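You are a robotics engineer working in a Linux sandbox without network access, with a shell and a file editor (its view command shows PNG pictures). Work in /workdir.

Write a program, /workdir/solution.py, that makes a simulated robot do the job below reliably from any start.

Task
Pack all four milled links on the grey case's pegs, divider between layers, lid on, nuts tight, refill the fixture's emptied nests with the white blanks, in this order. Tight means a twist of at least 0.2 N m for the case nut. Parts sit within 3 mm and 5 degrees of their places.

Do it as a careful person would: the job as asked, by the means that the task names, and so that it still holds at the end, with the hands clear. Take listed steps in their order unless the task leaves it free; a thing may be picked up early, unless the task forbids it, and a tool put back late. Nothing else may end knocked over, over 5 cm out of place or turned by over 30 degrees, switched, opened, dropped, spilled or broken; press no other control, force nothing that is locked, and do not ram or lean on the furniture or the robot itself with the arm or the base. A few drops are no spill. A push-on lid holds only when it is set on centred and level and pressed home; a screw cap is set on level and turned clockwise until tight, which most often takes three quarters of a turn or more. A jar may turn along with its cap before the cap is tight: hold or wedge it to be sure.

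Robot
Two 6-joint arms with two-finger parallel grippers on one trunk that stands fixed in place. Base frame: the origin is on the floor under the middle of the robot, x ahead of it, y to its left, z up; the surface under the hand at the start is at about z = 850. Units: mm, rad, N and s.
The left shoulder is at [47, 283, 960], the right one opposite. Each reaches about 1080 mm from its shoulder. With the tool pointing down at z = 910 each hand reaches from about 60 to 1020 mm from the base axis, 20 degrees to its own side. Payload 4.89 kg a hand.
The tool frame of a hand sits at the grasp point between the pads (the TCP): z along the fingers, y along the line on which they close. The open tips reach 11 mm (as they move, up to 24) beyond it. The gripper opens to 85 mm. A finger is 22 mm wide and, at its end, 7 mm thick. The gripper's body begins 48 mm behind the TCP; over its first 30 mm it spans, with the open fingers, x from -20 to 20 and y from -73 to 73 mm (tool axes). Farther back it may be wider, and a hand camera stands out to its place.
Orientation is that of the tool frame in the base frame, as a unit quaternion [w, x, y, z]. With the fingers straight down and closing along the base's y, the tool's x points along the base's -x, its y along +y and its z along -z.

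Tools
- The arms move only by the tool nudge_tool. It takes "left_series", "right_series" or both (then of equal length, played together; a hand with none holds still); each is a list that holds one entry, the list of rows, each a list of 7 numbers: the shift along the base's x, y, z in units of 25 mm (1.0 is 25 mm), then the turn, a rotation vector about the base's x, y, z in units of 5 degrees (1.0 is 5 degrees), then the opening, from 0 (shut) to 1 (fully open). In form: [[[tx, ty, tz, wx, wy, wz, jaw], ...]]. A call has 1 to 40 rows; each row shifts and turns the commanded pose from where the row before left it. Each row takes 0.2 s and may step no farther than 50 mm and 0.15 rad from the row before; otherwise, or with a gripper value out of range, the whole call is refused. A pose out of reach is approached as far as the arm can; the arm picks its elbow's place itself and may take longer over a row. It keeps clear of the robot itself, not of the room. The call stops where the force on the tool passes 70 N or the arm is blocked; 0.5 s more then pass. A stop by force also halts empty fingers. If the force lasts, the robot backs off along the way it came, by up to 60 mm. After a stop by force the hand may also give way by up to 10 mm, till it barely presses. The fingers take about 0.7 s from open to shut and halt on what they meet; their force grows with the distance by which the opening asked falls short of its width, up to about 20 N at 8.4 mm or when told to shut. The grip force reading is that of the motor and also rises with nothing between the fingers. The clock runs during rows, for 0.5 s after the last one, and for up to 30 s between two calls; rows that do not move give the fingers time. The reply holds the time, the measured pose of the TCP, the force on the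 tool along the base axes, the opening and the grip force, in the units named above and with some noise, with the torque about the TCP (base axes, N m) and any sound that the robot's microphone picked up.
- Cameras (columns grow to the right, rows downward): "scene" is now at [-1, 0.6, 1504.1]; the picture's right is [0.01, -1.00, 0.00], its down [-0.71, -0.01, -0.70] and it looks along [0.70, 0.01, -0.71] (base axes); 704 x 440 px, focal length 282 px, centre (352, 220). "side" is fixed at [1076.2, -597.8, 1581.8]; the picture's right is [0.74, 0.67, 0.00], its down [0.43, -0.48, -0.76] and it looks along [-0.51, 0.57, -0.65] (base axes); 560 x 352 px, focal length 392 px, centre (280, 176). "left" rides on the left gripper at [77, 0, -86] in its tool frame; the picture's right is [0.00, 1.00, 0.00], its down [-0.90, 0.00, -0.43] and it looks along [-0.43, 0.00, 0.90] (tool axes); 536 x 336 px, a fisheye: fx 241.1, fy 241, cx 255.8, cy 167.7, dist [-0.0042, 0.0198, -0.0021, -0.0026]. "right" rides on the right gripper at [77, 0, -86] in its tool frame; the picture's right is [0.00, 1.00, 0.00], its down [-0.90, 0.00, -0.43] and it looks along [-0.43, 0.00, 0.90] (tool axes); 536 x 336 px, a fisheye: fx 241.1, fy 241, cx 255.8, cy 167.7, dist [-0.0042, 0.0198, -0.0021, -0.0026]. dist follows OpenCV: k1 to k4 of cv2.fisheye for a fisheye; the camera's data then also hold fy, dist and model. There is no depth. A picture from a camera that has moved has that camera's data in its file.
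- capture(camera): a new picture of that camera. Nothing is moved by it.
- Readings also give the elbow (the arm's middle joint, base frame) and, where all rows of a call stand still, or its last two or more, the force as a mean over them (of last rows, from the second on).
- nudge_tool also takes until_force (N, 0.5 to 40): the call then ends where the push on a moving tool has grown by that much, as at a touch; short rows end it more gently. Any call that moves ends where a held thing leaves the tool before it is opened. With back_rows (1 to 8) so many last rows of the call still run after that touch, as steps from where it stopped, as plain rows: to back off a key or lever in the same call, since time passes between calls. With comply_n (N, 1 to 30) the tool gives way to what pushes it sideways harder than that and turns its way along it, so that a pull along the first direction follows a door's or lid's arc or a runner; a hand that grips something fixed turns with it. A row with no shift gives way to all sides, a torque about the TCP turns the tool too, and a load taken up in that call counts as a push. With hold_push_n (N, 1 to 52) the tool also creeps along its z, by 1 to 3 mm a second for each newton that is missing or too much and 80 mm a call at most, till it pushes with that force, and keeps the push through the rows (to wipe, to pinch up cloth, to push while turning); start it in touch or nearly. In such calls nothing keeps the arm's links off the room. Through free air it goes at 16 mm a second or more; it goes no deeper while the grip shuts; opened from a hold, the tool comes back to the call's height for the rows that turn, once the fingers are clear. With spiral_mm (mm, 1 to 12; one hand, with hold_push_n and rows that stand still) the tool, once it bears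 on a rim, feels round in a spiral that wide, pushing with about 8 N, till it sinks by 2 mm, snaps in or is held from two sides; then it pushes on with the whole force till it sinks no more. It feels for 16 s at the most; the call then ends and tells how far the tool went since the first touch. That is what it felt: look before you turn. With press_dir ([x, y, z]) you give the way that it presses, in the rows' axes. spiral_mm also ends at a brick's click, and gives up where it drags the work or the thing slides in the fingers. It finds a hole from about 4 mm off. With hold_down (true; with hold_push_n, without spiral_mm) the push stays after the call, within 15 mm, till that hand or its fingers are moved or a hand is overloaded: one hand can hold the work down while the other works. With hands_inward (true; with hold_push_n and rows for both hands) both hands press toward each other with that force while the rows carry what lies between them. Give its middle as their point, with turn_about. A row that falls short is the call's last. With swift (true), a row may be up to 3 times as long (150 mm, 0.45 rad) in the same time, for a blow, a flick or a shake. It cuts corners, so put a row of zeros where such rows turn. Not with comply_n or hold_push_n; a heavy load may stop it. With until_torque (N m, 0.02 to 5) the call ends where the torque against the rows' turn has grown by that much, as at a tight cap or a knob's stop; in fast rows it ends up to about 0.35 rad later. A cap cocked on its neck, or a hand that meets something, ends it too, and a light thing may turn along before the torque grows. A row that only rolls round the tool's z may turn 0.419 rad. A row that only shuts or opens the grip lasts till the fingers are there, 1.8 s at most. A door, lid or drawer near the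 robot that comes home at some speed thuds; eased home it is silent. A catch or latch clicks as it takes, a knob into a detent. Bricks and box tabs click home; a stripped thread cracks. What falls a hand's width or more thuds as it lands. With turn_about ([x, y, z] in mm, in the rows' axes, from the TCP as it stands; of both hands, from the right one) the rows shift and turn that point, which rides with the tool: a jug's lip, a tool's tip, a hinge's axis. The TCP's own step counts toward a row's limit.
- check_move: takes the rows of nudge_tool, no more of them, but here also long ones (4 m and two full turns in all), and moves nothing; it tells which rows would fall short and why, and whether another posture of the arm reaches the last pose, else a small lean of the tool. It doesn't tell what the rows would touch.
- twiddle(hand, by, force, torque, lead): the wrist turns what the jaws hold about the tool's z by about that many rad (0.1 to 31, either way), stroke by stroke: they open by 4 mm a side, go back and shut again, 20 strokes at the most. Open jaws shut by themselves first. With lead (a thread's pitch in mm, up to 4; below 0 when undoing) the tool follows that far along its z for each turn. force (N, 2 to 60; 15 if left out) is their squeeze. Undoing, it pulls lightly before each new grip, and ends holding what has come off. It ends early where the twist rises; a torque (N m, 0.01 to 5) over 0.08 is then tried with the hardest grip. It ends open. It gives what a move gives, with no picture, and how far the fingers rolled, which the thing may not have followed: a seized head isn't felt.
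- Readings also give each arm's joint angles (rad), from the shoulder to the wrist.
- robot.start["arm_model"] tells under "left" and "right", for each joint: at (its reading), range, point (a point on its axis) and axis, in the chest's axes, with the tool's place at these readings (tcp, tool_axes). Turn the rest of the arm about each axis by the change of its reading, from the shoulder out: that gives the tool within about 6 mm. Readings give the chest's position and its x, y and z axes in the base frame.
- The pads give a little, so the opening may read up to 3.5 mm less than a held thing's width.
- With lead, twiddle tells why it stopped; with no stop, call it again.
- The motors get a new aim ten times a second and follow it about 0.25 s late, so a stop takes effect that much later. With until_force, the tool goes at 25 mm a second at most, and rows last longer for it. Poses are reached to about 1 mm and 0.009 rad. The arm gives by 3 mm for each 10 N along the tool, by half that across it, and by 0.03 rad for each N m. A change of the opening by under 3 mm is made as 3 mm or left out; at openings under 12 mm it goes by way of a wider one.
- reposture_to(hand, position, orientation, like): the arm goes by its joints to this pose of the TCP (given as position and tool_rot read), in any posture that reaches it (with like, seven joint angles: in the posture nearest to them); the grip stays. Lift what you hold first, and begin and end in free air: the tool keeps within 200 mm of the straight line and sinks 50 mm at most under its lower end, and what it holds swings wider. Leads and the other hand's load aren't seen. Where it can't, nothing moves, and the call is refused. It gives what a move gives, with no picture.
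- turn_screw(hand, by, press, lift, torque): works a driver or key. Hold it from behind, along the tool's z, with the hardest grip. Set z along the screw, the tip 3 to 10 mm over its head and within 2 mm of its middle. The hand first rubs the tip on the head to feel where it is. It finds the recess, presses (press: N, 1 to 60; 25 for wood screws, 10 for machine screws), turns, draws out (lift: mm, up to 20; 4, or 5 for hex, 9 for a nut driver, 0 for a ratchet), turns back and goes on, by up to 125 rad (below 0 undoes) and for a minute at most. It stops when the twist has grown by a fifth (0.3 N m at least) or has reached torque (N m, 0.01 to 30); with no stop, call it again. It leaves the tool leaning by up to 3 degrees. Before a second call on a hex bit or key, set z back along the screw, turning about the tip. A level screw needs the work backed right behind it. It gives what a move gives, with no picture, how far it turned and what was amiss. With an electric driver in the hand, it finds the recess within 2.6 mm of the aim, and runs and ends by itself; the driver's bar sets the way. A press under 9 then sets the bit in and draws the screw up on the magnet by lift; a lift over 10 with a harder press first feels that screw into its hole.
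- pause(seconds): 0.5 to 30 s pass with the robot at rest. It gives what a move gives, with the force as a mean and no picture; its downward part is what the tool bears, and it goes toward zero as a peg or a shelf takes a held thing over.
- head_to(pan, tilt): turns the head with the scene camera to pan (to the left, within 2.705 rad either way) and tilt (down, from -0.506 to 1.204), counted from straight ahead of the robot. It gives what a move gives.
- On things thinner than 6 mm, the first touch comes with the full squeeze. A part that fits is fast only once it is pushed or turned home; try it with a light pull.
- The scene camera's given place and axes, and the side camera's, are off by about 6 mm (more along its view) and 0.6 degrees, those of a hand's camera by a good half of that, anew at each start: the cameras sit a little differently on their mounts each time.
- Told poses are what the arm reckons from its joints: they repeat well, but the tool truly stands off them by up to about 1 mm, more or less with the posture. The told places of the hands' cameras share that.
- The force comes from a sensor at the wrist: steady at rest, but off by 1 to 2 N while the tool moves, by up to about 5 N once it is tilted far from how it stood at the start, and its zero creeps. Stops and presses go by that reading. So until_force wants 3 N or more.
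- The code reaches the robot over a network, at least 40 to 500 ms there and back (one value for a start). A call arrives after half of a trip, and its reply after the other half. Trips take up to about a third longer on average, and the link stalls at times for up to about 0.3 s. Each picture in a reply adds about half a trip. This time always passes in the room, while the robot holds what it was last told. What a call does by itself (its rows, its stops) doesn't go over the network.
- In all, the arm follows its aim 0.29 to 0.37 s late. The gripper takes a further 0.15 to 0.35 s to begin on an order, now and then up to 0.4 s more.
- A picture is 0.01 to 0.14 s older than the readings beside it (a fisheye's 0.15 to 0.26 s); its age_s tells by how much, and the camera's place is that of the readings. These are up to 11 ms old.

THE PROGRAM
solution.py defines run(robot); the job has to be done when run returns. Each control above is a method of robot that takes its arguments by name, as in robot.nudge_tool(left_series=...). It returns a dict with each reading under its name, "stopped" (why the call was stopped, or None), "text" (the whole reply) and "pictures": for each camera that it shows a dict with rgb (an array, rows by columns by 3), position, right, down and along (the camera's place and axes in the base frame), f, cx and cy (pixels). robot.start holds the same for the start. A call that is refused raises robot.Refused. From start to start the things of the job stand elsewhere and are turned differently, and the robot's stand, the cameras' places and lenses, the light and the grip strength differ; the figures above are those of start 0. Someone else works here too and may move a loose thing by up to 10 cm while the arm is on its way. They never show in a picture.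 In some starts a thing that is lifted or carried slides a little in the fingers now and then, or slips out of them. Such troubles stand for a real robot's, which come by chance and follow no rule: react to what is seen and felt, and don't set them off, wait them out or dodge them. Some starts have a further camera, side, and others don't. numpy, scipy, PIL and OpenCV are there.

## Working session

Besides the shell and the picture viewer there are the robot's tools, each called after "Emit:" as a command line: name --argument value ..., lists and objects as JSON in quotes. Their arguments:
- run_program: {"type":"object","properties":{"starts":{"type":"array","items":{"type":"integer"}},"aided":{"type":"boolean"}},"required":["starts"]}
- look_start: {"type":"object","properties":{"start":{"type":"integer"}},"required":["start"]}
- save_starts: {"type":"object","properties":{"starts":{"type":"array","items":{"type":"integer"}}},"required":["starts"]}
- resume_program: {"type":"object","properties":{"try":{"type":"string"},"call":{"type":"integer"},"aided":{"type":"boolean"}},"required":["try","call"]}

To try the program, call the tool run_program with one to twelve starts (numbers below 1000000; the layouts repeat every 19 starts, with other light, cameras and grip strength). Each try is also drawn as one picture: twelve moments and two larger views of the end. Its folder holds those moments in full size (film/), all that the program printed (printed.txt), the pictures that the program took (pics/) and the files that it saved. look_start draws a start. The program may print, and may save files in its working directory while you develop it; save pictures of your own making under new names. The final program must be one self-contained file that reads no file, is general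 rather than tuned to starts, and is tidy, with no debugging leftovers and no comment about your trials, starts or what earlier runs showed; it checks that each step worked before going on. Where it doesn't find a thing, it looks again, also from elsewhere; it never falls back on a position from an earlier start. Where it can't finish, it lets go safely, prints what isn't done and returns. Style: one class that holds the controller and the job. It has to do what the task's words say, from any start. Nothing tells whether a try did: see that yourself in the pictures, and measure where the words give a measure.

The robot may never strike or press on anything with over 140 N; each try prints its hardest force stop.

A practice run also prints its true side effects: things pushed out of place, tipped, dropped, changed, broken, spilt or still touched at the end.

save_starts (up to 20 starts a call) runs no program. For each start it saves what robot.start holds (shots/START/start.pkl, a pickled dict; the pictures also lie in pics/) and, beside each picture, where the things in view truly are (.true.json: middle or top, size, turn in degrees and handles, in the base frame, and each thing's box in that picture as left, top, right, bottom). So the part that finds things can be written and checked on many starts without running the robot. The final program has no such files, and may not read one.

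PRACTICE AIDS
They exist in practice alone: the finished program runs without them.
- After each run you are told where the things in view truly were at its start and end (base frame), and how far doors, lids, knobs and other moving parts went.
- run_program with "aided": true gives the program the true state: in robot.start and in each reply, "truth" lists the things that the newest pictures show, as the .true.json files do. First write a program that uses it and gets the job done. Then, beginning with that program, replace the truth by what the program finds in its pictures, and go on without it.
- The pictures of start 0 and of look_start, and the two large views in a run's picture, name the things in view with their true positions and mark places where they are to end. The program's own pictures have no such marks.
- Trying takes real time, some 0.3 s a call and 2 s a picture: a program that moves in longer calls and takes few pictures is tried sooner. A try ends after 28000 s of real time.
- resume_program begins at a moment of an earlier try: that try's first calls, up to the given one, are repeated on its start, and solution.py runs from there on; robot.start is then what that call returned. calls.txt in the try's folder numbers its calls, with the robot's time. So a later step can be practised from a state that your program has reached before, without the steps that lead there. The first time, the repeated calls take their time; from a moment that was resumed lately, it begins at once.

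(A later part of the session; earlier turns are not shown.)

```bash
cd /workdir; ls; cat build.sh; wc -l src/*.py; cat src/1_head.py src/2_arms.py
```

```text
__pycache__
base.py
build.sh
calL0.npy
dev.py
ed.py
exp1.py
exp2.py
exp3.py
geo.py
geo2.py
hz.py
kin.py
lay.py
lg.sh
mont.py
pics
pm.py
res.py
runs
shots
solution.py
src
start0
t1.py
t2.py
t3.py
t4.py
t5.py
t6.py
t7.py
t8.py
tq.py
v
vis.py
#!/bin/bash
# build.sh [final]
cd /workdir
if [ "$1" = final ]; then cat src/[0-9]_*.py | grep -v '#DBG$' > solution.py; else cat src/[0-9]_*.py > solution.py; fi
python3 -m py_compile solution.py && wc -l solution.py
  245 src/1_head.py
  102 src/2_arms.py
  236 src/3_vision.py
  129 src/4_find.py
  239 src/5_handle.py
   75 src/6_nuts.py
  188 src/7_job.py
 1214 total
"""Packs the four milled links into their case, closes it and refills the fixture.

Every part is found by matching a model of its edges to the hand cameras' pictures. Before a part
is set down, it and its place are measured in one and the same picture, so that the errors of arm
and camera cancel; the last millimetre is found by feel. Lengths are in mm and angles in degrees
unless a name says otherwise; poses are 4 x 4 matrices in the base frame. A part's own frame has
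its origin in the middle of its underside and x along its length.
"""
import itertools
from types import SimpleNamespace

import cv2
import numpy as np
from scipy import fft, ndimage, optimize
from scipy.spatial.transform import Rotation

HANDS = ("left", "right")
SIDE = {"left": 1, "right": -1}
BENCH_Z = 850.0
FULL_OPENING = 85.3
UP = (0.0, 0.0, 1.0)
LEAN = 25.5  # of the tool, so that its camera looks straight down

# Points of the bench to look at, in this order, until a thing is found.
LOOKOUTS = ((520, -200), (520, 200), (720, -380), (760, 0), (520, 0), (830, -80), (830, 140), (700, -180),
            (450, -450), (450, 420), (330, -150), (330, 150))

# Length, width and height of the parts.
SIZE = {
    "link": (100, 32, 16), "blank": (100, 32, 16), "divider": (134, 104, 3),
    "lid": (142, 112, 4), "nut": (26, 26, 16), "case": (142, 112, 43),
}
GRIP_WIDTH = {"link": 32, "blank": 32, "divider": 14, "lid": 60, "nut": 26, "bar on edge": 16, "nut on edge": 16}
ON_EDGE = {"link": "bar on edge", "blank": "bar on edge", "nut": "nut on edge"}  # how a fallen part may stand
UPRIGHT_GRIP = {"nut": 3.0, "bar on edge": 18.0, "nut on edge": 9.0}  # height of the fingertips on the part
CASE_FLOOR, CASE_RIM, STUD_TOP, STUD_X = 4.0, 43.0, 59.0, 82.0
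PEG_X, PEG_Y, PEG_HEIGHT, KNOB_Y = 29.0, 34.0, 7.0, 36.0
TRAY_FLOOR = 4.0
NUT_PITCH, NUT_OPENING = 1.0, 37.0
NUT_DROP = 6.5  # how far a nut slides down its stud before the thread takes
TIGHT = 0.2  # N m
NEST_FLOOR, NEST_WALL, NEST_PITCH, FIXTURE_TOP = 77.0, 20.0, 356.0, 101.0
NESTS = ("right nest", "left nest")
LARGE = ("divider", "lid", "case", "closed case", *NESTS)
NEST_GRIP = {"right nest": (90, 6.5), "left nest": (-90, -11.5)}  # the tool's heading; where the fingers fit in
STANDS_AT = {"link": TRAY_FLOOR, "right nest": NEST_FLOOR, "left nest": NEST_FLOOR}

# Offsets to try where a part does not go in, in units of its play.
RING = [(0, 0), (1, 0), (-1, 0), (0.5, 0.9), (-0.5, -0.9), (-0.5, 0.9), (0.5, -0.9)]
PROBES = [(0, 0)] + RING + [(1.8 * x, 1.8 * y) for x, y in RING]

# How far a pose may stray from its first guess: shifts in mm, turns in degrees.
ON_BENCH = (20, 20, 0.15, 0.1, 0.1, 10)
RESTING = (20, 20, 1.0, 0.1, 0.1, 10)
ON_UNKNOWN_LEVEL = (20, 20, 3.0, 0.1, 0.1, 10)
IN_HAND = (5, 5, 3.0, 1.5, 1.5, 5)
NOT_TIPPED = (5, 5, 0.3, 0.15, 0.15, 5)
FALLEN = (20, 20, 10.0, 8.0, 8.0, 10)
TIPS = ((20, 0, 0), (-20, 0, 0), (0, 20, 0), (0, -20, 0))  # further first guesses for a part that has fallen

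# Columns of an edge model, and the roles of its points.
POINT, TANGENT, FACING, BRIGHTER, ROLE = slice(0, 3), slice(3, 6), slice(6, 9), 9, 10
OUTLINE, HOLE, DETAIL = 0, 1, 2


def frame(x=0.0, y=0.0, z=0.0, yaw=0.0):
    pose = turn((0, 0, yaw))
    pose[:3, 3] = x, y, z
    return pose


def turn(degrees):
    pose = np.eye(4)
    pose[:3, :3] = cv2.Rodrigues(np.radians(np.asarray(degrees, float)))[0]
    return pose


def small_move(six):
    pose = turn(six[3:])
    pose[:3, 3] = six[:3]
    return pose


def six_of(pose):
    return np.r_[pose[:3, 3], Rotation.from_matrix(pose[:3, :3]).as_rotvec(degrees=True)]


def shifted(pose, x=0.0, y=0.0, z=0.0):
    return frame(x, y, z) @ pose


def carried(pose, points):
    return np.asarray(points, float) @ pose[:3, :3].T + pose[:3, 3]


def yaw_of(pose):
    return float(np.degrees(np.arctan2(-pose[0, 1], pose[1, 1])))


def tilt_of(pose):
    return float(np.degrees(np.arccos(min(1.0, abs(pose[2, 2])))))


def levelled(pose):
    return frame(*pose[:3, 3], yaw_of(pose))


def apart(a, b):
    return float(np.linalg.norm(a[:2, 3] - b[:2, 3]))


def twist_between(a, b):
    """The turn about the vertical between two poses of a part whose ends are alike."""
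    return (yaw_of(a) - yaw_of(b) + 90) % 180 - 90


def tool_pose(x, y, z, yaw=0.0, lean=0.0):
    """The fingers point down; a lean brings the camera over them and the wrist the other way."""
    return frame(x, y, z, yaw) @ turn((0, 180 + lean, 0))


def poses_between(start, goal, step):
    """Evenly spaced poses that end at the goal; the turn about the vertical never goes round the back."""
    shift, swing = goal[:3, 3] - start[:3, 3], yaw_of(goal) - yaw_of(start)
    rest = six_of(frame(yaw=-swing) @ goal @ np.linalg.inv(start))[3:]
    count = int(np.ceil(max(1, np.linalg.norm(shift) / step, np.hypot(swing, np.linalg.norm(rest)) / 8)))
    upright = shifted(start, *-start[:3, 3])
    return [frame(*start[:3, 3] + shift * share, swing * share) @ turn(rest * share) @ upright
            for share in np.linspace(0, 1, count + 1)[1:]]


def tip_reach(width):
    """How far the fingertips reach beyond the TCP at this opening."""
    return float(np.interp(width, (13, 25, 32, 38, 51, 65, 85), (25, 24.6, 24, 23.4, 21.3, 18.3, 11.5)))


def is_brass(colour):
    red, green, blue = colour
    return 0.95 * green < red < 1.8 * green and green > 1.5 * blue


def box_corners(xs, ys, zs):
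    return np.array(list(itertools.product(xs, ys, zs)), float)


def edge(a, b, z, brighter=1, role=OUTLINE, facing=UP, margin=0.0, step=4.0):
    """Points on a level edge; brighter tells whether its left side tends to be the brighter one."""
    a, b = np.array([*a, z], float), np.array([*b, z], float)
    length = np.linalg.norm(b - a)
    tangent = (b - a) / length
    count = max(2, round((length - 2 * margin) / step))
    along = margin + (np.arange(count) + 0.5) * (length - 2 * margin) / count
    return np.c_[a + along[:, None] * tangent, np.tile([*tangent, *facing, brighter, role], (count, 1))]


def rectangle(xs, ys, z, brighter=1, role=OUTLINE, margin=1.5, step=4.0, foot=False):
    """The edges of a top face, or those at the foot of a block, which show from their own side."""
    (x0, x1), (y0, y1) = sorted(xs), sorted(ys)
    corners = [(x0, y0), (x1, y0), (x1, y1), (x0, y1), (x0, y0)]
    outward = [(0, -1, 0), (1, 0, 0), (0, 1, 0), (-1, 0, 0)]
    return np.vstack([edge(corners[i], corners[i + 1], z, brighter, role, outward[i] if foot else UP, margin, step)
                      for i in range(4)])


def circle(x, y, z, radius, brighter=1, role=OUTLINE, count=16, foot=False):
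    angle = np.linspace(0, 2 * np.pi, count, endpoint=False)
    cos, sin, one = np.cos(angle), np.sin(angle), np.ones(count)
    facing = np.c_[cos, sin, 0 * one] if foot else np.tile(UP, (count, 1))
    return np.c_[x + radius * cos, y + radius * sin, z * one, -sin, cos, 0 * one, facing, brighter * one, role * one]


def eared_outline(z, ear_end):
    """The outline that case and lid share: a plate with an ear at each end."""
    plate = rectangle((-71, 71), (-56, 56), z, margin=7)
    ears = [rectangle((s * 66, s * ear_end), (-11, 11), z, margin=5, step=2.0) for s in (1, -1)]
    return np.vstack([plate[np.abs(plate[:, 1]) > 13]] + [e[np.abs(e[:, 0]) > 73] for e in ears])


def nest_model(out, plate_hole, blocks):
    """One end of the fixture, seen from the floor of its near nest; out is the way to that end."""
    plate_end = out * (plate_hole + 25)
    parts = [circle(x, out * plate_hole, 0.4, 4.5, -1, HOLE) for x in (-0.7, 65.5)]
    parts += [circle(x, out * 59.05, 19.5, 5.9, -1, HOLE) for x in (-7.7, 66.7)]
    parts += [edge((x, out * 78), (x, plate_end), 0.4, 0, margin=3) for x in (-24.4, 90.5)]
    parts += [edge((-24.4, plate_end), (90.5, plate_end), 0.4, 0, margin=3),
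              edge((-25.6, out * 67.9), (86, out * 67.9), 19.5, 0, margin=3),
              rectangle((-51.8, -39), (-43.6, 53.1), 15.7),
              rectangle((43, 75), (-50, 50), 16, 0)]
    parts += [circle(29.5, y, 14.2, 6.5, 0) for y in blocks]
    return np.vstack(parts)


def build_models():
    bar = [rectangle((-50, 50), (-16, 16), 16, step=3.0),
           rectangle((-50, 50), (-16, 16), 0, 0, DETAIL, step=6.0, foot=True)]
    pegs = list(itertools.product((PEG_X, -PEG_X), (PEG_Y, -PEG_Y)))
    return {
        "blank": np.vstack(bar),
        "link": np.vstack(bar[:1] + [circle(s * PEG_Y, 0, 16, 3.85, -1, HOLE, 20) for s in (1, -1)]),
        "divider": np.vstack([rectangle((-67, 67), (-52, 52), 3, margin=5)]
                             + [circle(0, s * KNOB_Y, 20, 6.9, 0, DETAIL, 20) for s in (1, -1)]
                             + [circle(x, y, 10, 2.5, 0, DETAIL, 8) for x, y in pegs]),
        "lid": np.vstack([eared_outline(4, 94), rectangle((-30, 30), (-7, 7), 21, -1, DETAIL, 3, 6.0)]
                         + [circle(s * STUD_X, 0, 4, 3.4, -1, HOLE) for s in (1, -1)]),
        "case": np.vstack([eared_outline(CASE_RIM, 93), rectangle((-68, 68), (-53, 53), CASE_RIM, -1, margin=5)]),
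        "closed case": np.vstack([eared_outline(CASE_RIM + 4, 94),
                                  rectangle((-30, 30), (-7, 7), CASE_RIM + 21, -1, OUTLINE, 3, 6.0)]),
        "nut": np.vstack([circle(0, 0, 16, 12.9, 1, OUTLINE, 36), circle(0, 0, 16, 2.9, -1, HOLE),
                          circle(0, 0, 0, 12.9, 1, DETAIL, 24, foot=True)]),
        "bar on edge": np.vstack([rectangle((-50, 50), (-8, 8), 32, step=3.0),
                                  rectangle((-50, 50), (-8, 8), 0, 0, DETAIL, step=6.0, foot=True)]),
        "nut on edge": np.vstack([edge((13 * s, -8 * s), (13 * s, 8 * s), 14, margin=1.5, step=1.5) for s in (1, -1)]
                                 + [edge((8 * s, 8 * s), (-8 * s, 8 * s), 24, step=1.5) for s in (1, -1)]),
        "right nest": nest_model(-1, 96.6, (23.5, -36.5)),
        "left nest": nest_model(1, 107.5, (20, -42)),
    }


np.set_printoptions(suppress=True, linewidth=200)  #DBG
def trace(*a): print(*a, file=open("log.txt", "a"), flush=True)  #DBG
def show(f): return (f"<{f.kind} {show(f.pose)} sup {f.support:.2f} hol {f.holes:.2f} seen {f.seen:.2f} dbt {f.doubt:.2f}>" if hasattr(f, "kind") else "None" if f is None else "(%.1f %.1f %.1f y%.2f t%.2f)" % (*f[:3, 3], yaw_of(f), tilt_of(f)))  #DBG
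MODELS = build_models()
CAMERA_MOUNT = frame(77, 0, -86) @ turn((0, -25.5, 0)) @ turn((0, 0, 90))


class LinkPacker:
    """The controller and the job. A step that cannot go on raises RuntimeError."""

    def __init__(self, robot):
        self.robot = robot
        self.readings = dict(robot.start)
        self.aim = {hand: self.pose(hand) for hand in HANDS}
        self.jaw = {hand: 1.0 for hand in HANDS}
        self.parked = set()
        self.mount_error = {hand: np.eye(4) for hand in HANDS}
        self.bench = {hand: BENCH_Z for hand in HANDS}
        self.held = {hand: None for hand in HANDS}
        self.overviews = []
        self.case = None
        self.divider_in_case = frame(z=CASE_FLOOR + 16)
        self.nests = {}
        self.placed = []
        self.free_spot = None  # where the last loose part was taken from
        self.lost_at = None  # where the part at hand went astray
        self.laid_at = None  # where it was laid down again

    # ------------------------------------------------------------------ arms

    def pose(self, hand):
        pose = frame(*self.readings[hand + "_position"])
        pose[:3, :3] = Rotation.from_quat(np.roll(self.readings[hand + "_tool_rot"], -1)).as_matrix()
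        return pose

    def width(self, hand):
        return self.readings[hand + "_gripper_width"]

    @staticmethod
    def spare_reach(hand, tool):
        """How much farther the arm could stretch with its tool at this pose."""
        wrist = tool[:3, 3] - 242.0 * tool[:3, 2] - (60.0, 420.0 * SIDE[hand], 960.0)
        offset = 133.3 * SIDE[hand]
        heading = np.arctan2(wrist[1], wrist[0]) + np.arcsin(offset / max(np.hypot(*wrist[:2]), 134.0))
        across = np.array([-np.sin(heading), np.cos(heading), 0.0])
        axis = np.cross(tool[:3, 2], across)
        return 817.2 - float(np.linalg.norm(wrist + offset * across - 99.7 * axis / np.linalg.norm(axis)))

    def within_reach(self, hand, tool):
        """The pose, drawn back toward the robot as far as the arm needs."""
        poses = (shifted(tool, x=-back) for back in range(0, 200, 5))
        return next((pose for pose in poses if self.spare_reach(hand, pose) > 8), tool)

    def move(self, hand, *goals, opening=None, step=45.0, still=0, **options):
        """Moves the tool through these poses and tells why it was stopped, or None."""
        if opening is not None:
            self.jaw[hand] = min(1.0, opening / FULL_OPENING)
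        path = [self.aim[hand], *goals]
        poses = path[:1] + [pose for a, b in zip(path, path[1:]) for pose in poses_between(a, b, step)]
        poses += path[-1:] * still
        rows = [[*map(float, np.r_[(b - a)[:3, 3] / 25, six_of(b @ np.linalg.inv(a))[3:] / 5]), self.jaw[hand]]
                for a, b in zip(poses, poses[1:])]
        for first in range(0, len(rows), 40):
            self.readings.update(self.robot.nudge_tool(**{hand + "_series": [rows[first:first + 40]]}, **options))
            if self.readings["stopped"]:
                break
        stopped = self.readings["stopped"]
        drift = six_of(np.linalg.inv(path[-1]) @ self.pose(hand))
        lost_track = stopped or "hold_push_n" in options or np.abs(drift).max() > 3
        self.aim[hand] = self.pose(hand) if lost_track else path[-1] @ small_move(0.25 * drift)
        if stopped or np.abs(drift).max() > 3: trace("   move", hand, show(path[-1]), "->", show(self.pose(hand)), self.readings[hand + "_wrist_force"], self.width(hand), (stopped or "")[:150])  #DBG
        if self.held[hand]:
            self.check_hold(hand)
        return stopped

    def set_opening(self, hand, opening):
        self.move(hand, opening=opening, still=1)

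    def settle(self, hand, goal, tolerance):
        """The joints stop a little off their aim, differently each time: comes back until they are close."""
        for attempt in range(6):
            self.move(hand, shifted(goal, z=5) @ frame(1.5, 1.5, 0, 1.5), goal)
            miss = np.hypot(apart(self.pose(hand), goal), twist_between(self.pose(hand), goal))
            if miss < tolerance + 0.04 * attempt:
                break
        trace("   settle", attempt, round(miss, 2))  #DBG

    def carry_height(self, hand, start, goal):
        """The lowest height of the TCP at which fingers and load clear all that lies on the way."""
        near_fixture = True
        if "right nest" in self.nests:
            way = np.linspace(start[:3, 3], goal[:3, 3], 20) - self.nests["right nest"][:3, 3]
            near_fixture = np.any((way[:, 0] > -135) & (way[:, 1] > -200) | (way[:, 0] > -240) & (way[:, 1] > 20))
        return self.bench[hand] + 44 + (FIXTURE_TOP if near_fixture else STUD_TOP)

    def travel(self, hand, goal, opening=None):
        """Goes up, across and down to the goal, with the other arm out of the way."""
        self.park(HANDS[hand == "left"])
        self.parked.discard(hand)
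        self.fly(hand, goal, opening)

    def fly(self, hand, goal, opening=None):
        start = self.aim[hand]
        height = self.carry_height(hand, start, goal)
        lifted, over = (self.within_reach(hand, shifted(pose, z=max(0.0, height - pose[2, 3]))) for pose in (start, goal))
        if lifted[2, 3] > start[2, 3] + 1:
            self.move(hand, lifted)
        across = [self.within_reach(hand, pose) for pose in poses_between(self.aim[hand], over, 44.0)[:-1]]
        stopped = self.move(hand, *across, over, goal, opening=opening, still=2)
        if stopped:
            self.move(hand, shifted(self.pose(hand), -15, 0, 15))
            raise RuntimeError(f"the {hand} arm was stopped on its way")
        if np.linalg.norm(self.pose(hand)[:3, 3] - goal[:3, 3]) > 15:
            raise RuntimeError(f"the {hand} arm did not reach its goal")

    def park(self, hand):
        if hand not in self.parked:
            self.fly(hand, tool_pose(330, 430 * SIDE[hand], 1080), None if self.held[hand] else FULL_OPENING)
            self.parked.add(hand)

    def lower(self, hand, depth, force=4.0, step=4.0):
        """Lowers the tool by this much or until it touches, and tells whether it touched."""
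        return bool(self.move(hand, shifted(self.aim[hand], z=-depth), step=step, until_force=force))

    def check_hold(self, hand):
        held = self.held[hand]
        if self.width(hand) < GRIP_WIDTH[held.kind] - 5 or "left the" in (self.readings["stopped"] or ""):
            self.held[hand], self.lost_at = None, self.pose(hand) @ held.grip
            raise RuntimeError(f"the {held.kind} slipped out of the fingers")
```

```bash
cd /workdir; cat src/3_vision.py src/4_find.py
```

```text
    # ------------------------------------------------------------------ pictures

    def look(self, hand):
        self.shots = getattr(self, "shots", 0) + 1; trace("   picture", self.shots, hand, show(self.pose(hand)), self.width(hand), "t", self.readings["t"])  #DBG
        self.readings.update(self.robot.capture(camera=hand))
        return self.view_of(hand, self.readings["pictures"][hand], self.pose(hand), self.width(hand))

    def view_of(self, hand, picture, tool, width):
        """A picture with its camera's corrected pose and a map of the pixels that show the room."""
        told = np.eye(4)
        u, _, vt = np.linalg.svd(np.array([picture["right"], picture["down"], picture["along"]], float).T)
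        told[:3, :3], told[:3, 3] = u @ vt, picture["position"]
        image = cv2.GaussianBlur(picture["rgb"].astype(np.float32), (0, 0), 0.7)
        view = SimpleNamespace(hand=hand, lens=picture, image=image, tool=tool, told=told,
                               camera=told @ self.mount_error[hand])
        rows, columns = np.indices(image.shape[:2])
        view.clear = np.hypot(columns - picture["cx"], rows - picture["cy"]) < 1.1 * picture["f"]
        view.clear[:3] = view.clear[-3:] = view.clear[:, :3] = view.clear[:, -3:] = False
        view = self.without(view, [carried(view.tool, solid) for solid in self.gripper_solids(width)])
        slope = np.linalg.norm(image[:, 2:] - image[:, :-2], axis=2)[view.clear[:, 1:-1]] / 2
        view.faint = float(np.clip(3.0 * np.percentile(slope, 30), 1.5, 5.0))
        return view

    @staticmethod
    def gripper_solids(width):
        """Convex pieces that cover the gripper, in the tool frame."""
        half, tip = width / 2, tip_reach(width)
        elbow_y, elbow_z = np.interp(width, (0, 85), (54, 64)), np.interp(width, (0, 85), (-58, -84))
        slices = [
            ((11.5, half, half + 7.5, tip), (11.5, half, half + 14, tip - 38)),
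            ((13, half, half + 15, tip - 38), (13, half + 1, half + 32, tip - 48), (13, half + 1, half + 32, tip - 57)),
            ((20, half + 1, half + 14, tip - 42), (20, 5, 21, -77)),
            ((14, half + 18, half + 32, tip - 51), (14, elbow_y - 12, elbow_y + 9, elbow_z)),
            ((22, 0, 42, -52), (38, 0, 42, -80)),
        ]
        return [np.vstack([box_corners((-x, 0, x), (side * y0, side * y1), (z,)) for x, y0, y1, z in piece])
                for piece in slices for side in (1, -1)]

    @staticmethod
    def part_solids(kind, pose):
        length, width, height = SIZE[kind]
        boxes = [(length, width, height)] + ([(188, 22, 4), (60, 14, 22)] if kind == "lid" else [])
        spread = np.linspace(-0.5, 0.5, 5)
        return [carried(pose, box_corners(x * spread, y * spread, (0, z))) for x, y, z in boxes]

    def without(self, view, solids):
        """The view with all that these convex solids hide left out."""
        hidden = np.zeros(view.clear.shape, np.uint8)
        for solid in solids:
            cv2.fillConvexPoly(hidden, cv2.convexHull(np.round(self.project(view, solid)).astype(np.int32)), 1)
        clear = view.clear & (cv2.dilate(hidden, np.ones((5, 5), np.uint8)) == 0)
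        return SimpleNamespace(**{**vars(view), "clear": clear})

    @staticmethod
    def project(view, points):
        local = (points - view.camera[:3, 3]) @ view.camera[:3, :3]
        lens = view.lens
        radius = np.hypot(local[..., 0], local[..., 1]) + 1e-9
        angle = np.minimum(np.arctan2(radius, local[..., 2]), 1.45)
        scale = angle * np.polyval([*lens["dist"][::-1], 1.0], angle ** 2) / radius
        return local[..., :2] * scale[..., None] * (lens["f"], lens["fy"]) + (lens["cx"], lens["cy"])

    @staticmethod
    def shows(view, pixels):
        height, width = view.clear.shape
        columns, rows = np.moveaxis(np.round(pixels).astype(int), -1, 0)
        return view.clear[np.clip(rows, 0, height - 1), np.clip(columns, 0, width - 1)]

    def colours(self, view, pose, points):
        """The colours at those of a part's points that show."""
        pixels = self.project(view, carried(pose, points))
        columns, rows = np.round(pixels[self.shows(view, pixels)]).astype(int).T
        return view.image[rows, columns] + 1.0

    def colour(self, view, pose, points):
        colours = self.colours(view, pose, points)
        return np.median(colours, axis=0) if len(colours) >= 3 else None

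    # ------------------------------------------------------------------ edge models

    def visible_edges(self, view, model, pose, inside=None):
        """The model's points that the camera can see; inside is the case that the part lies in."""
        points = carried(pose, model[:, POINT])
        sight = view.camera[:3, 3] - points
        facing = np.sum(sight * (model[:, FACING] @ pose[:3, :3].T), axis=1) / np.linalg.norm(sight, axis=1)
        seen = (facing > 0.15) & self.shows(view, self.project(view, points))
        if inside is not None:
            rise = (inside[2, 3] + CASE_RIM - points[:, 2:]) / sight[:, 2:]
            at_rim = carried(np.linalg.inv(inside), points + sight * rise)
            seen &= (np.abs(at_rim[:, 0]) < 66.5) & (np.abs(at_rim[:, 1]) < 51.5)
        return model[seen]

    def measure_edges(self, view, model, pose, radius):
        """For each model point: the nearest fitting edge across it, its normal and a weight."""
        points = carried(pose, model[:, POINT])
        pixels = self.project(view, points)
        along = self.project(view, points + 0.1 * model[:, TANGENT] @ pose[:3, :3].T) - pixels
        along /= np.linalg.norm(along, axis=1, keepdims=True)
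        normal = np.c_[along[:, 1], -along[:, 0]]
        steps = np.arange(-radius - 0.75, radius + 0.8, 0.25)
        profiles = []
        for aside in (-0.8, 0.0, 0.8):
            at = (pixels + aside * along)[:, None] + normal[:, None] * steps[:, None]
            profiles.append(cv2.remap(view.image, at.astype(np.float32), None, cv2.INTER_CUBIC))
        profile = sum(profiles) / 3
        slope, steps = profile[:, 4:] - profile[:, :-4], steps[2:-2]
        strength = np.linalg.norm(slope, axis=2)
        crosswise = np.linalg.norm(profiles[2] - profiles[0], axis=2)[:, 2:-2] / 1.6
        merit = np.sqrt(strength) * np.exp(-0.5 * (steps / (0.6 * radius)) ** 2)
        merit *= np.where(slope.sum(axis=2) * model[:, BRIGHTER, None] < 0, 0.5, 1.0)
        merit *= (strength > view.faint) & (crosswise < 0.6 * strength)
        merit = merit[:, 1:-1] * ((strength[:, 1:-1] >= strength[:, :-2]) & (strength[:, 1:-1] > strength[:, 2:]))
        index, best = np.arange(len(points)), merit.argmax(axis=1) + 1
        before, peak, after = (strength[index, best + k] for k in (-1, 0, 1))
        offset = steps[best] + 0.125 * np.clip((before - after) / np.minimum(before - 2 * peak + after, -1e-6), -1, 1)
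        weight = (merit.max(axis=1) > 0) * np.minimum(1.0, peak / (4 * view.faint))
        return pixels + normal * offset[:, None], normal, weight

    def fit(self, view, kind, guess, freedom=RESTING, inside=None, radii=(5, 3.5, 2.5, 1.5, 1.5)):
        """Refines a part's pose on the picture's edges and tells how well the result is borne out."""
        pose, whole = guess, MODELS[kind]
        stiffness = np.diag(1.0 / np.square(freedom))
        if kind == "nut":
            stiffness[5, 5] = 100.0
        for radius in radii:
            model = self.visible_edges(view, whole, pose, inside)
            if len(model) < 12:
                return SimpleNamespace(kind=kind, pose=guess, support=0.0, holes=0.0, seen=0.0, doubt=np.inf)
            found, normal, weight = self.measure_edges(view, model, pose, radius)

            def misses(trial):
                return np.sum((self.project(view, carried(trial, model[:, POINT])) - found) * normal, axis=1)

            miss = misses(pose)
            jacobian = np.stack([(misses(pose @ small_move(0.01 * unit)) - miss) / 0.01 for unit in np.eye(6)], axis=1)
            for _ in range(4):
                trust = weight / (1 + (4 * miss / radius) ** 2) / 0.5 ** 2
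                information = jacobian.T @ (jacobian * trust[:, None]) + stiffness
                pull = jacobian.T @ (trust * miss) + stiffness @ six_of(np.linalg.inv(guess) @ pose)
                pose = pose @ small_move(-np.linalg.solve(information, pull))
                miss = misses(pose)
        matched = (weight > 0) & (np.abs(miss) < 0.9)
        main, holes = model[:, ROLE] != DETAIL, model[:, ROLE] == HOLE
        spread = np.sqrt(np.diag(np.linalg.inv(information)))
        return SimpleNamespace(
            kind=kind, pose=pose,
            support=matched[main].sum() / max(main.sum(), 1),
            holes=matched[holes].sum() / max(holes.sum(), 1),
            seen=main.sum() / np.sum(whole[:, ROLE] != DETAIL),
            doubt=float(max(spread[0], spread[1], spread[5] * (kind != "nut"))))

    def edge_directions(self, view, xs, ys, z):
        """Edge directions on a level plane, as complex numbers of twice their angle."""
        points = np.stack(np.broadcast_arrays(xs[:, None], ys[None, :], z), axis=-1)
        pixels = self.project(view, points)
        pixels_per_cell = (xs[1] - xs[0]) * view.lens["f"] / np.linalg.norm(points - view.camera[:3, 3], axis=-1)
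        plan = cv2.remap(view.image, pixels.astype(np.float32), None, cv2.INTER_LINEAR)
        slope = cv2.Sobel(plan, cv2.CV_32F, 0, 1, scale=1 / 8) + 1j * cv2.Sobel(plan, cv2.CV_32F, 1, 0, scale=1 / 8)
        energy = np.sum(np.abs(slope) ** 2, axis=2) + (1.5 * view.faint * pixels_per_cell) ** 2
        return (np.sum(slope ** 2, axis=2) / energy * self.shows(view, pixels)).astype(np.complex64)

    def candidates(self, view, kind, centre, reach, swing, cell, count):
        """The level poses around centre at which the part's outline matches the picture best."""
        model = MODELS[kind][MODELS[kind][:, ROLE] != DETAIL]
        radius = np.hypot(model[:, 0], model[:, 1]).max()
        size = fft.next_fast_len(int(2 * (reach + radius) / cell) + 4)
        offsets = (np.arange(size) - size // 2) * cell
        xs, ys = centre[0, 3] + offsets, centre[1, 3] + offsets
        levels = np.round(model[:, 2] / 8)
        layers = [(model[levels == level], fft.fft2(self.edge_directions(
            view, xs, ys, centre[2, 3] + model[levels == level, 2].mean()))) for level in np.unique(levels)]
        steps = 0 if kind == "nut" else int(np.ceil(swing / np.degrees(1.8 * cell / radius)))
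        best, best_yaw = np.full((size, size), -1.0), np.zeros((size, size))
        for yaw in yaw_of(centre) + np.linspace(-swing, swing, 2 * steps + 1) * (steps > 0):
            spin, product = np.exp(1j * np.radians(yaw)), 0
            for points, spectrum in layers:
                at = (points[:, 0] + 1j * points[:, 1]) * spin / cell
                template = np.zeros((size, size), np.complex64)
                np.add.at(template, (np.round(at.real).astype(int), np.round(at.imag).astype(int)),
                          -((points[:, 3] + 1j * points[:, 4]) * spin) ** 2)
                product = product + spectrum * np.conj(fft.fft2(template))
            score = fft.ifft2(product).real / len(model)
            best_yaw[score > best] = yaw
            best = np.maximum(best, score)
        best[np.maximum.outer(np.abs(offsets), np.abs(offsets)) > reach] = -1
        rows, columns = np.nonzero((best == ndimage.maximum_filter(best, int(8 / cell) | 1)) & (best > 0.08))
        order = np.argsort(-best[rows, columns])[:count]
        return [frame(xs[i], ys[j], centre[2, 3], best_yaw[i, j]) for i, j in zip(rows[order], columns[order])]

    def looks_right(self, view, found):
        """Whether colours and holes agree with the kind of part that was matched."""
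        kind, pose = found.kind, found.pose
        if kind == "nut on edge":
            top = self.colour(view, pose, box_corners((-6, -3, 0, 3, 6), (-4, 0, 4), (25,)))
            return top is not None and is_brass(top)
        if kind not in SIZE or kind == "case":
            return True
        if kind == "link":
            return found.holes > 0.45
        length, width, height = SIZE[kind]
        spread = np.array((-0.35, -0.2, 0.2, 0.35))
        top = self.colour(view, pose, box_corners(length * spread * (0.9 if kind == "nut" else 1), width * spread, (height,)))
        if top is None:
            return False
        red, green, blue = top
        if kind == "divider":
            return red > 1.4 * green and red > 2.0 * blue
        if kind == "nut":
            return found.holes > 0.3 and is_brass(top)
        if kind == "lid":
            handle = self.colour(view, pose, box_corners((-20, -10, 0, 10, 20), (-2, 2), (20,)))
            return red < 1.5 * green and (handle is None or handle.sum() < 0.8 * top.sum())
        around = self.colours(view, pose, rectangle((-60, 60), (-32, 32), 0)[:, POINT])
        if len(around) < 10 or np.mean(around[:, 2] / around[:, 0] > 1.35 * blue / red) > 0.6:
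            return False  # the blanks in the blue tray are of aluminium
        holes = self.fit(view, "link", pose, (0.05,) * 6, radii=(1.5,)).holes
        return holes < 0.45 and red < 1.5 * blue and top.sum() > 1.15 * np.percentile(around.sum(axis=1), 40)

    def search(self, view, kind, centre, reach, swing=90.0, freedom=RESTING, inside=None, count=8):
        """All parts of this kind within reach of centre, the best matched first."""
        distance = np.linalg.norm(view.camera[:3, 3] - centre[:3, 3])
        cell = float(np.clip(max(distance / 170, reach / 200), 1.0, 2.2))
        guesses = self.candidates(view, kind, centre, reach, swing, cell, count)
        if freedom == FALLEN:
            guesses += [centre] + [guess @ turn(tip) for guess in guesses[:3] for tip in TIPS]
        results = [self.fit(view, kind, guess, freedom, inside) for guess in guesses]
        return self.ranked(found for found in results if found.support > 0.55 and found.seen > 0.3
                           and found.doubt < 1.5 and self.looks_right(view, found))

    @staticmethod
    def ranked(results):
        """The matches from the best down, each thing only once."""
        results = sorted(results, key=lambda found: -(found.support - 0.3) * np.sqrt(found.seen))
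        return [a for i, a in enumerate(results)
                if all(apart(a.pose, b.pose) > (80 if a.kind in LARGE else 20) for b in results[:i])]

    # ------------------------------------------------------------------ finding things

    @staticmethod
    def viewpoint(place, distance, yaw=0.0, lean=LEAN):
        """The tool pose from which the camera looks at the place from this far away."""
        tool = tool_pose(0, 0, 0, yaw, lean)
        return shifted(tool, *place[:3, 3] - carried(tool @ CAMERA_MOUNT, (0, 0, distance)))

    def look_over(self, place, distance, hand=None):
        """Looks down at a place, with the first of a few headings at which the arm reaches well."""
        hand = hand or HANDS[int(place[1, 3] < -50 - 0.4 * max(0, place[0, 3] - 750))]
        poses = [self.viewpoint(place, distance, yaw * SIDE[hand], lean)
                 for yaw, lean in ((0, 10), (90, LEAN), (90, 35), (0, -10), (0, -25))]
        self.travel(hand, next((pose for pose in poses if self.spare_reach(hand, pose) > 15), poses[-1]), FULL_OPENING)
        return self.look(hand)

    def survey(self, x, y):
        view = self.look_over(frame(x, y, BENCH_Z), 340)
        view.centre, view.emptied = (x, y), []
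        self.overviews.append(view)
        return view

    def sightings(self, kind, views):
        """What these overviews show of one kind of thing, the best matched first."""
        results = []
        for view in views:
            view.camera = view.told @ self.mount_error[view.hand]
            centre = frame(*view.centre, self.bench[view.hand] + STANDS_AT.get(kind, 0))
            swing = 8 if kind in NESTS else 90
            for found in self.search(view, kind, centre, 280, swing, ON_UNKNOWN_LEVEL, count=20 if kind == "nut" else 10):
                if self.is_loose(found) and all(apart(found.pose, pose) > 20 for pose in view.emptied):
                    results.append(found)
        trace("  sightings", *map(show, self.ranked(results)))  #DBG
        return self.ranked(results)

    def hints(self, kind):
        """Yields where a thing seems to be: first from the pictures at hand, then from new ones."""
        tried = []
        for lookout in (None, *LOOKOUTS):
            for found in self.sightings(kind, [self.survey(*lookout)] if lookout else self.overviews)[:3]:
                if sum(apart(found.pose, pose) < 15 for pose in tried) < 2:
                    tried.append(found.pose)
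                    yield found.pose

    def is_loose(self, found):
        """Whether this is neither a part already in its place nor an aluminium blank in a tray or a rear nest."""
        if found.kind == "blank":
            x, y, _ = found.pose[:3, 3] - self.nests["right nest"][:3, 3]
            if x > -215 and y < -200 or any(apart(found.pose, nest @ frame(x=59)) < 15 for nest in self.nests.values()):
                return False
        return all(kind != found.kind or np.linalg.norm(found.pose[:3, 3] - pose[:3, 3]) > 11 for kind, pose in self.placed)

    def calibrate(self, hand):
        """Finds how the hand's camera sits on its mount, and the bench's height, from views of a plate."""
        for kind in ("lid", "divider")[::-SIDE[hand]]:
            for hint in self.hints(kind):
                views = self.views_around(hand, kind, hint)
                if views and self.adjust_mount(hand, kind, views):
                    return
        raise RuntimeError(f"no plate was found to check the {hand} camera on")

    def views_around(self, hand, kind, pose):
        """Pictures of a part from several sides, each with the part's pose in it; begins anew if that moves."""
        stances = ((0, 0, 235, 0), (0, 25, 215, 120), (0, 25, 215, -120), (-80, 28, 205, 0), (0, 25, 320, 0), (80, 28, 205, 0))
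        views = []
        for _ in range(14):
            yaw, lean, distance, aside = stances[len(views)]
            self.travel(hand, self.viewpoint(pose, distance, yaw * SIDE[hand], lean) @ frame(y=aside), FULL_OPENING)
            view = self.look(hand)
            results = [found for found in self.search(view, kind, pose, 130, freedom=(20, 20, 5, 1, 1, 10)) if found.support > 0.75]
            trace("  calibration view", *map(show, results))  #DBG
            if not results:
                return None
            turned = results[0].pose @ frame(yaw=180 * (abs(six_of(np.linalg.inv(pose) @ results[0].pose)[5]) > 90))
            if apart(turned, pose) > (10 if views else 40):
                views = []
            else:
                views.append((view, turned))
            pose = levelled(turned)
            if len(views) == len(stances):
                return views
        return None

    def adjust_mount(self, hand, kind, views):
        first = levelled(views[0][1])

        def unpack(values):
            return small_move(values[:6]), shifted(first, *values[6:9]) @ frame(yaw=values[9])

        def misses(values):
            mount_error, part = unpack(values)
            terms = [values[:6] / (3, 3, 3, 0.4, 0.4, 0.4)]
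            for view, model, (found, normal, weight) in measurements:
                view.camera = view.told @ mount_error
                pixels = self.project(view, carried(part, model[:, POINT]))
                terms.append(np.sum((pixels - found) * normal, axis=1) * np.sqrt(weight) / 0.4)
            return np.concatenate(terms)

        measurements = []
        for view, pose in views:
            model = self.visible_edges(view, MODELS[kind][MODELS[kind][:, ROLE] != DETAIL], pose)
            measurements.append((view, model, self.measure_edges(view, model, pose, 1.5)))
        result = optimize.least_squares(misses, np.zeros(10), loss="soft_l1")
        trace("calibrate", hand, kind, result.x.round(2), show(unpack(result.x)[1]), "miss80", round(np.percentile(np.abs(result.fun), 80), 3))  #DBG
        if np.percentile(np.abs(result.fun), 80) > 1.5:
            return False
        self.mount_error[hand], part = unpack(result.x)
        self.bench[hand] = part[2, 3]
        return True

    def find_fixed(self, kind):
        """Finds the case or a nest and makes sure of it from close by."""
        for hint in self.hints(kind):
            view = self.look_over(hint, 260 if kind == "case" else 200, "left" if kind in NESTS else None)
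            found = self.find_near(view, kind, hint)
            if found and found.support > 0.75 and found.seen > 0.6:
                return found.pose
        raise RuntimeError(f"the {kind} was not found")

    def find_near(self, view, kind, last, least=0.65):
        """The case or a nest in this view, at or around the pose where it was last seen."""
        guess = frame(*last[:2, 3], self.bench[view.hand] + STANDS_AT.get(kind, 0), yaw_of(last))
        for reach, swing in ((8, 3), (130, 8 if kind in NESTS else 45)):
            results = self.search(view, kind, guess, reach, swing, count=4)
            trace("  near", *map(show, results))  #DBG
            if results and results[0].support > least:
                return results[0]
        return None
```

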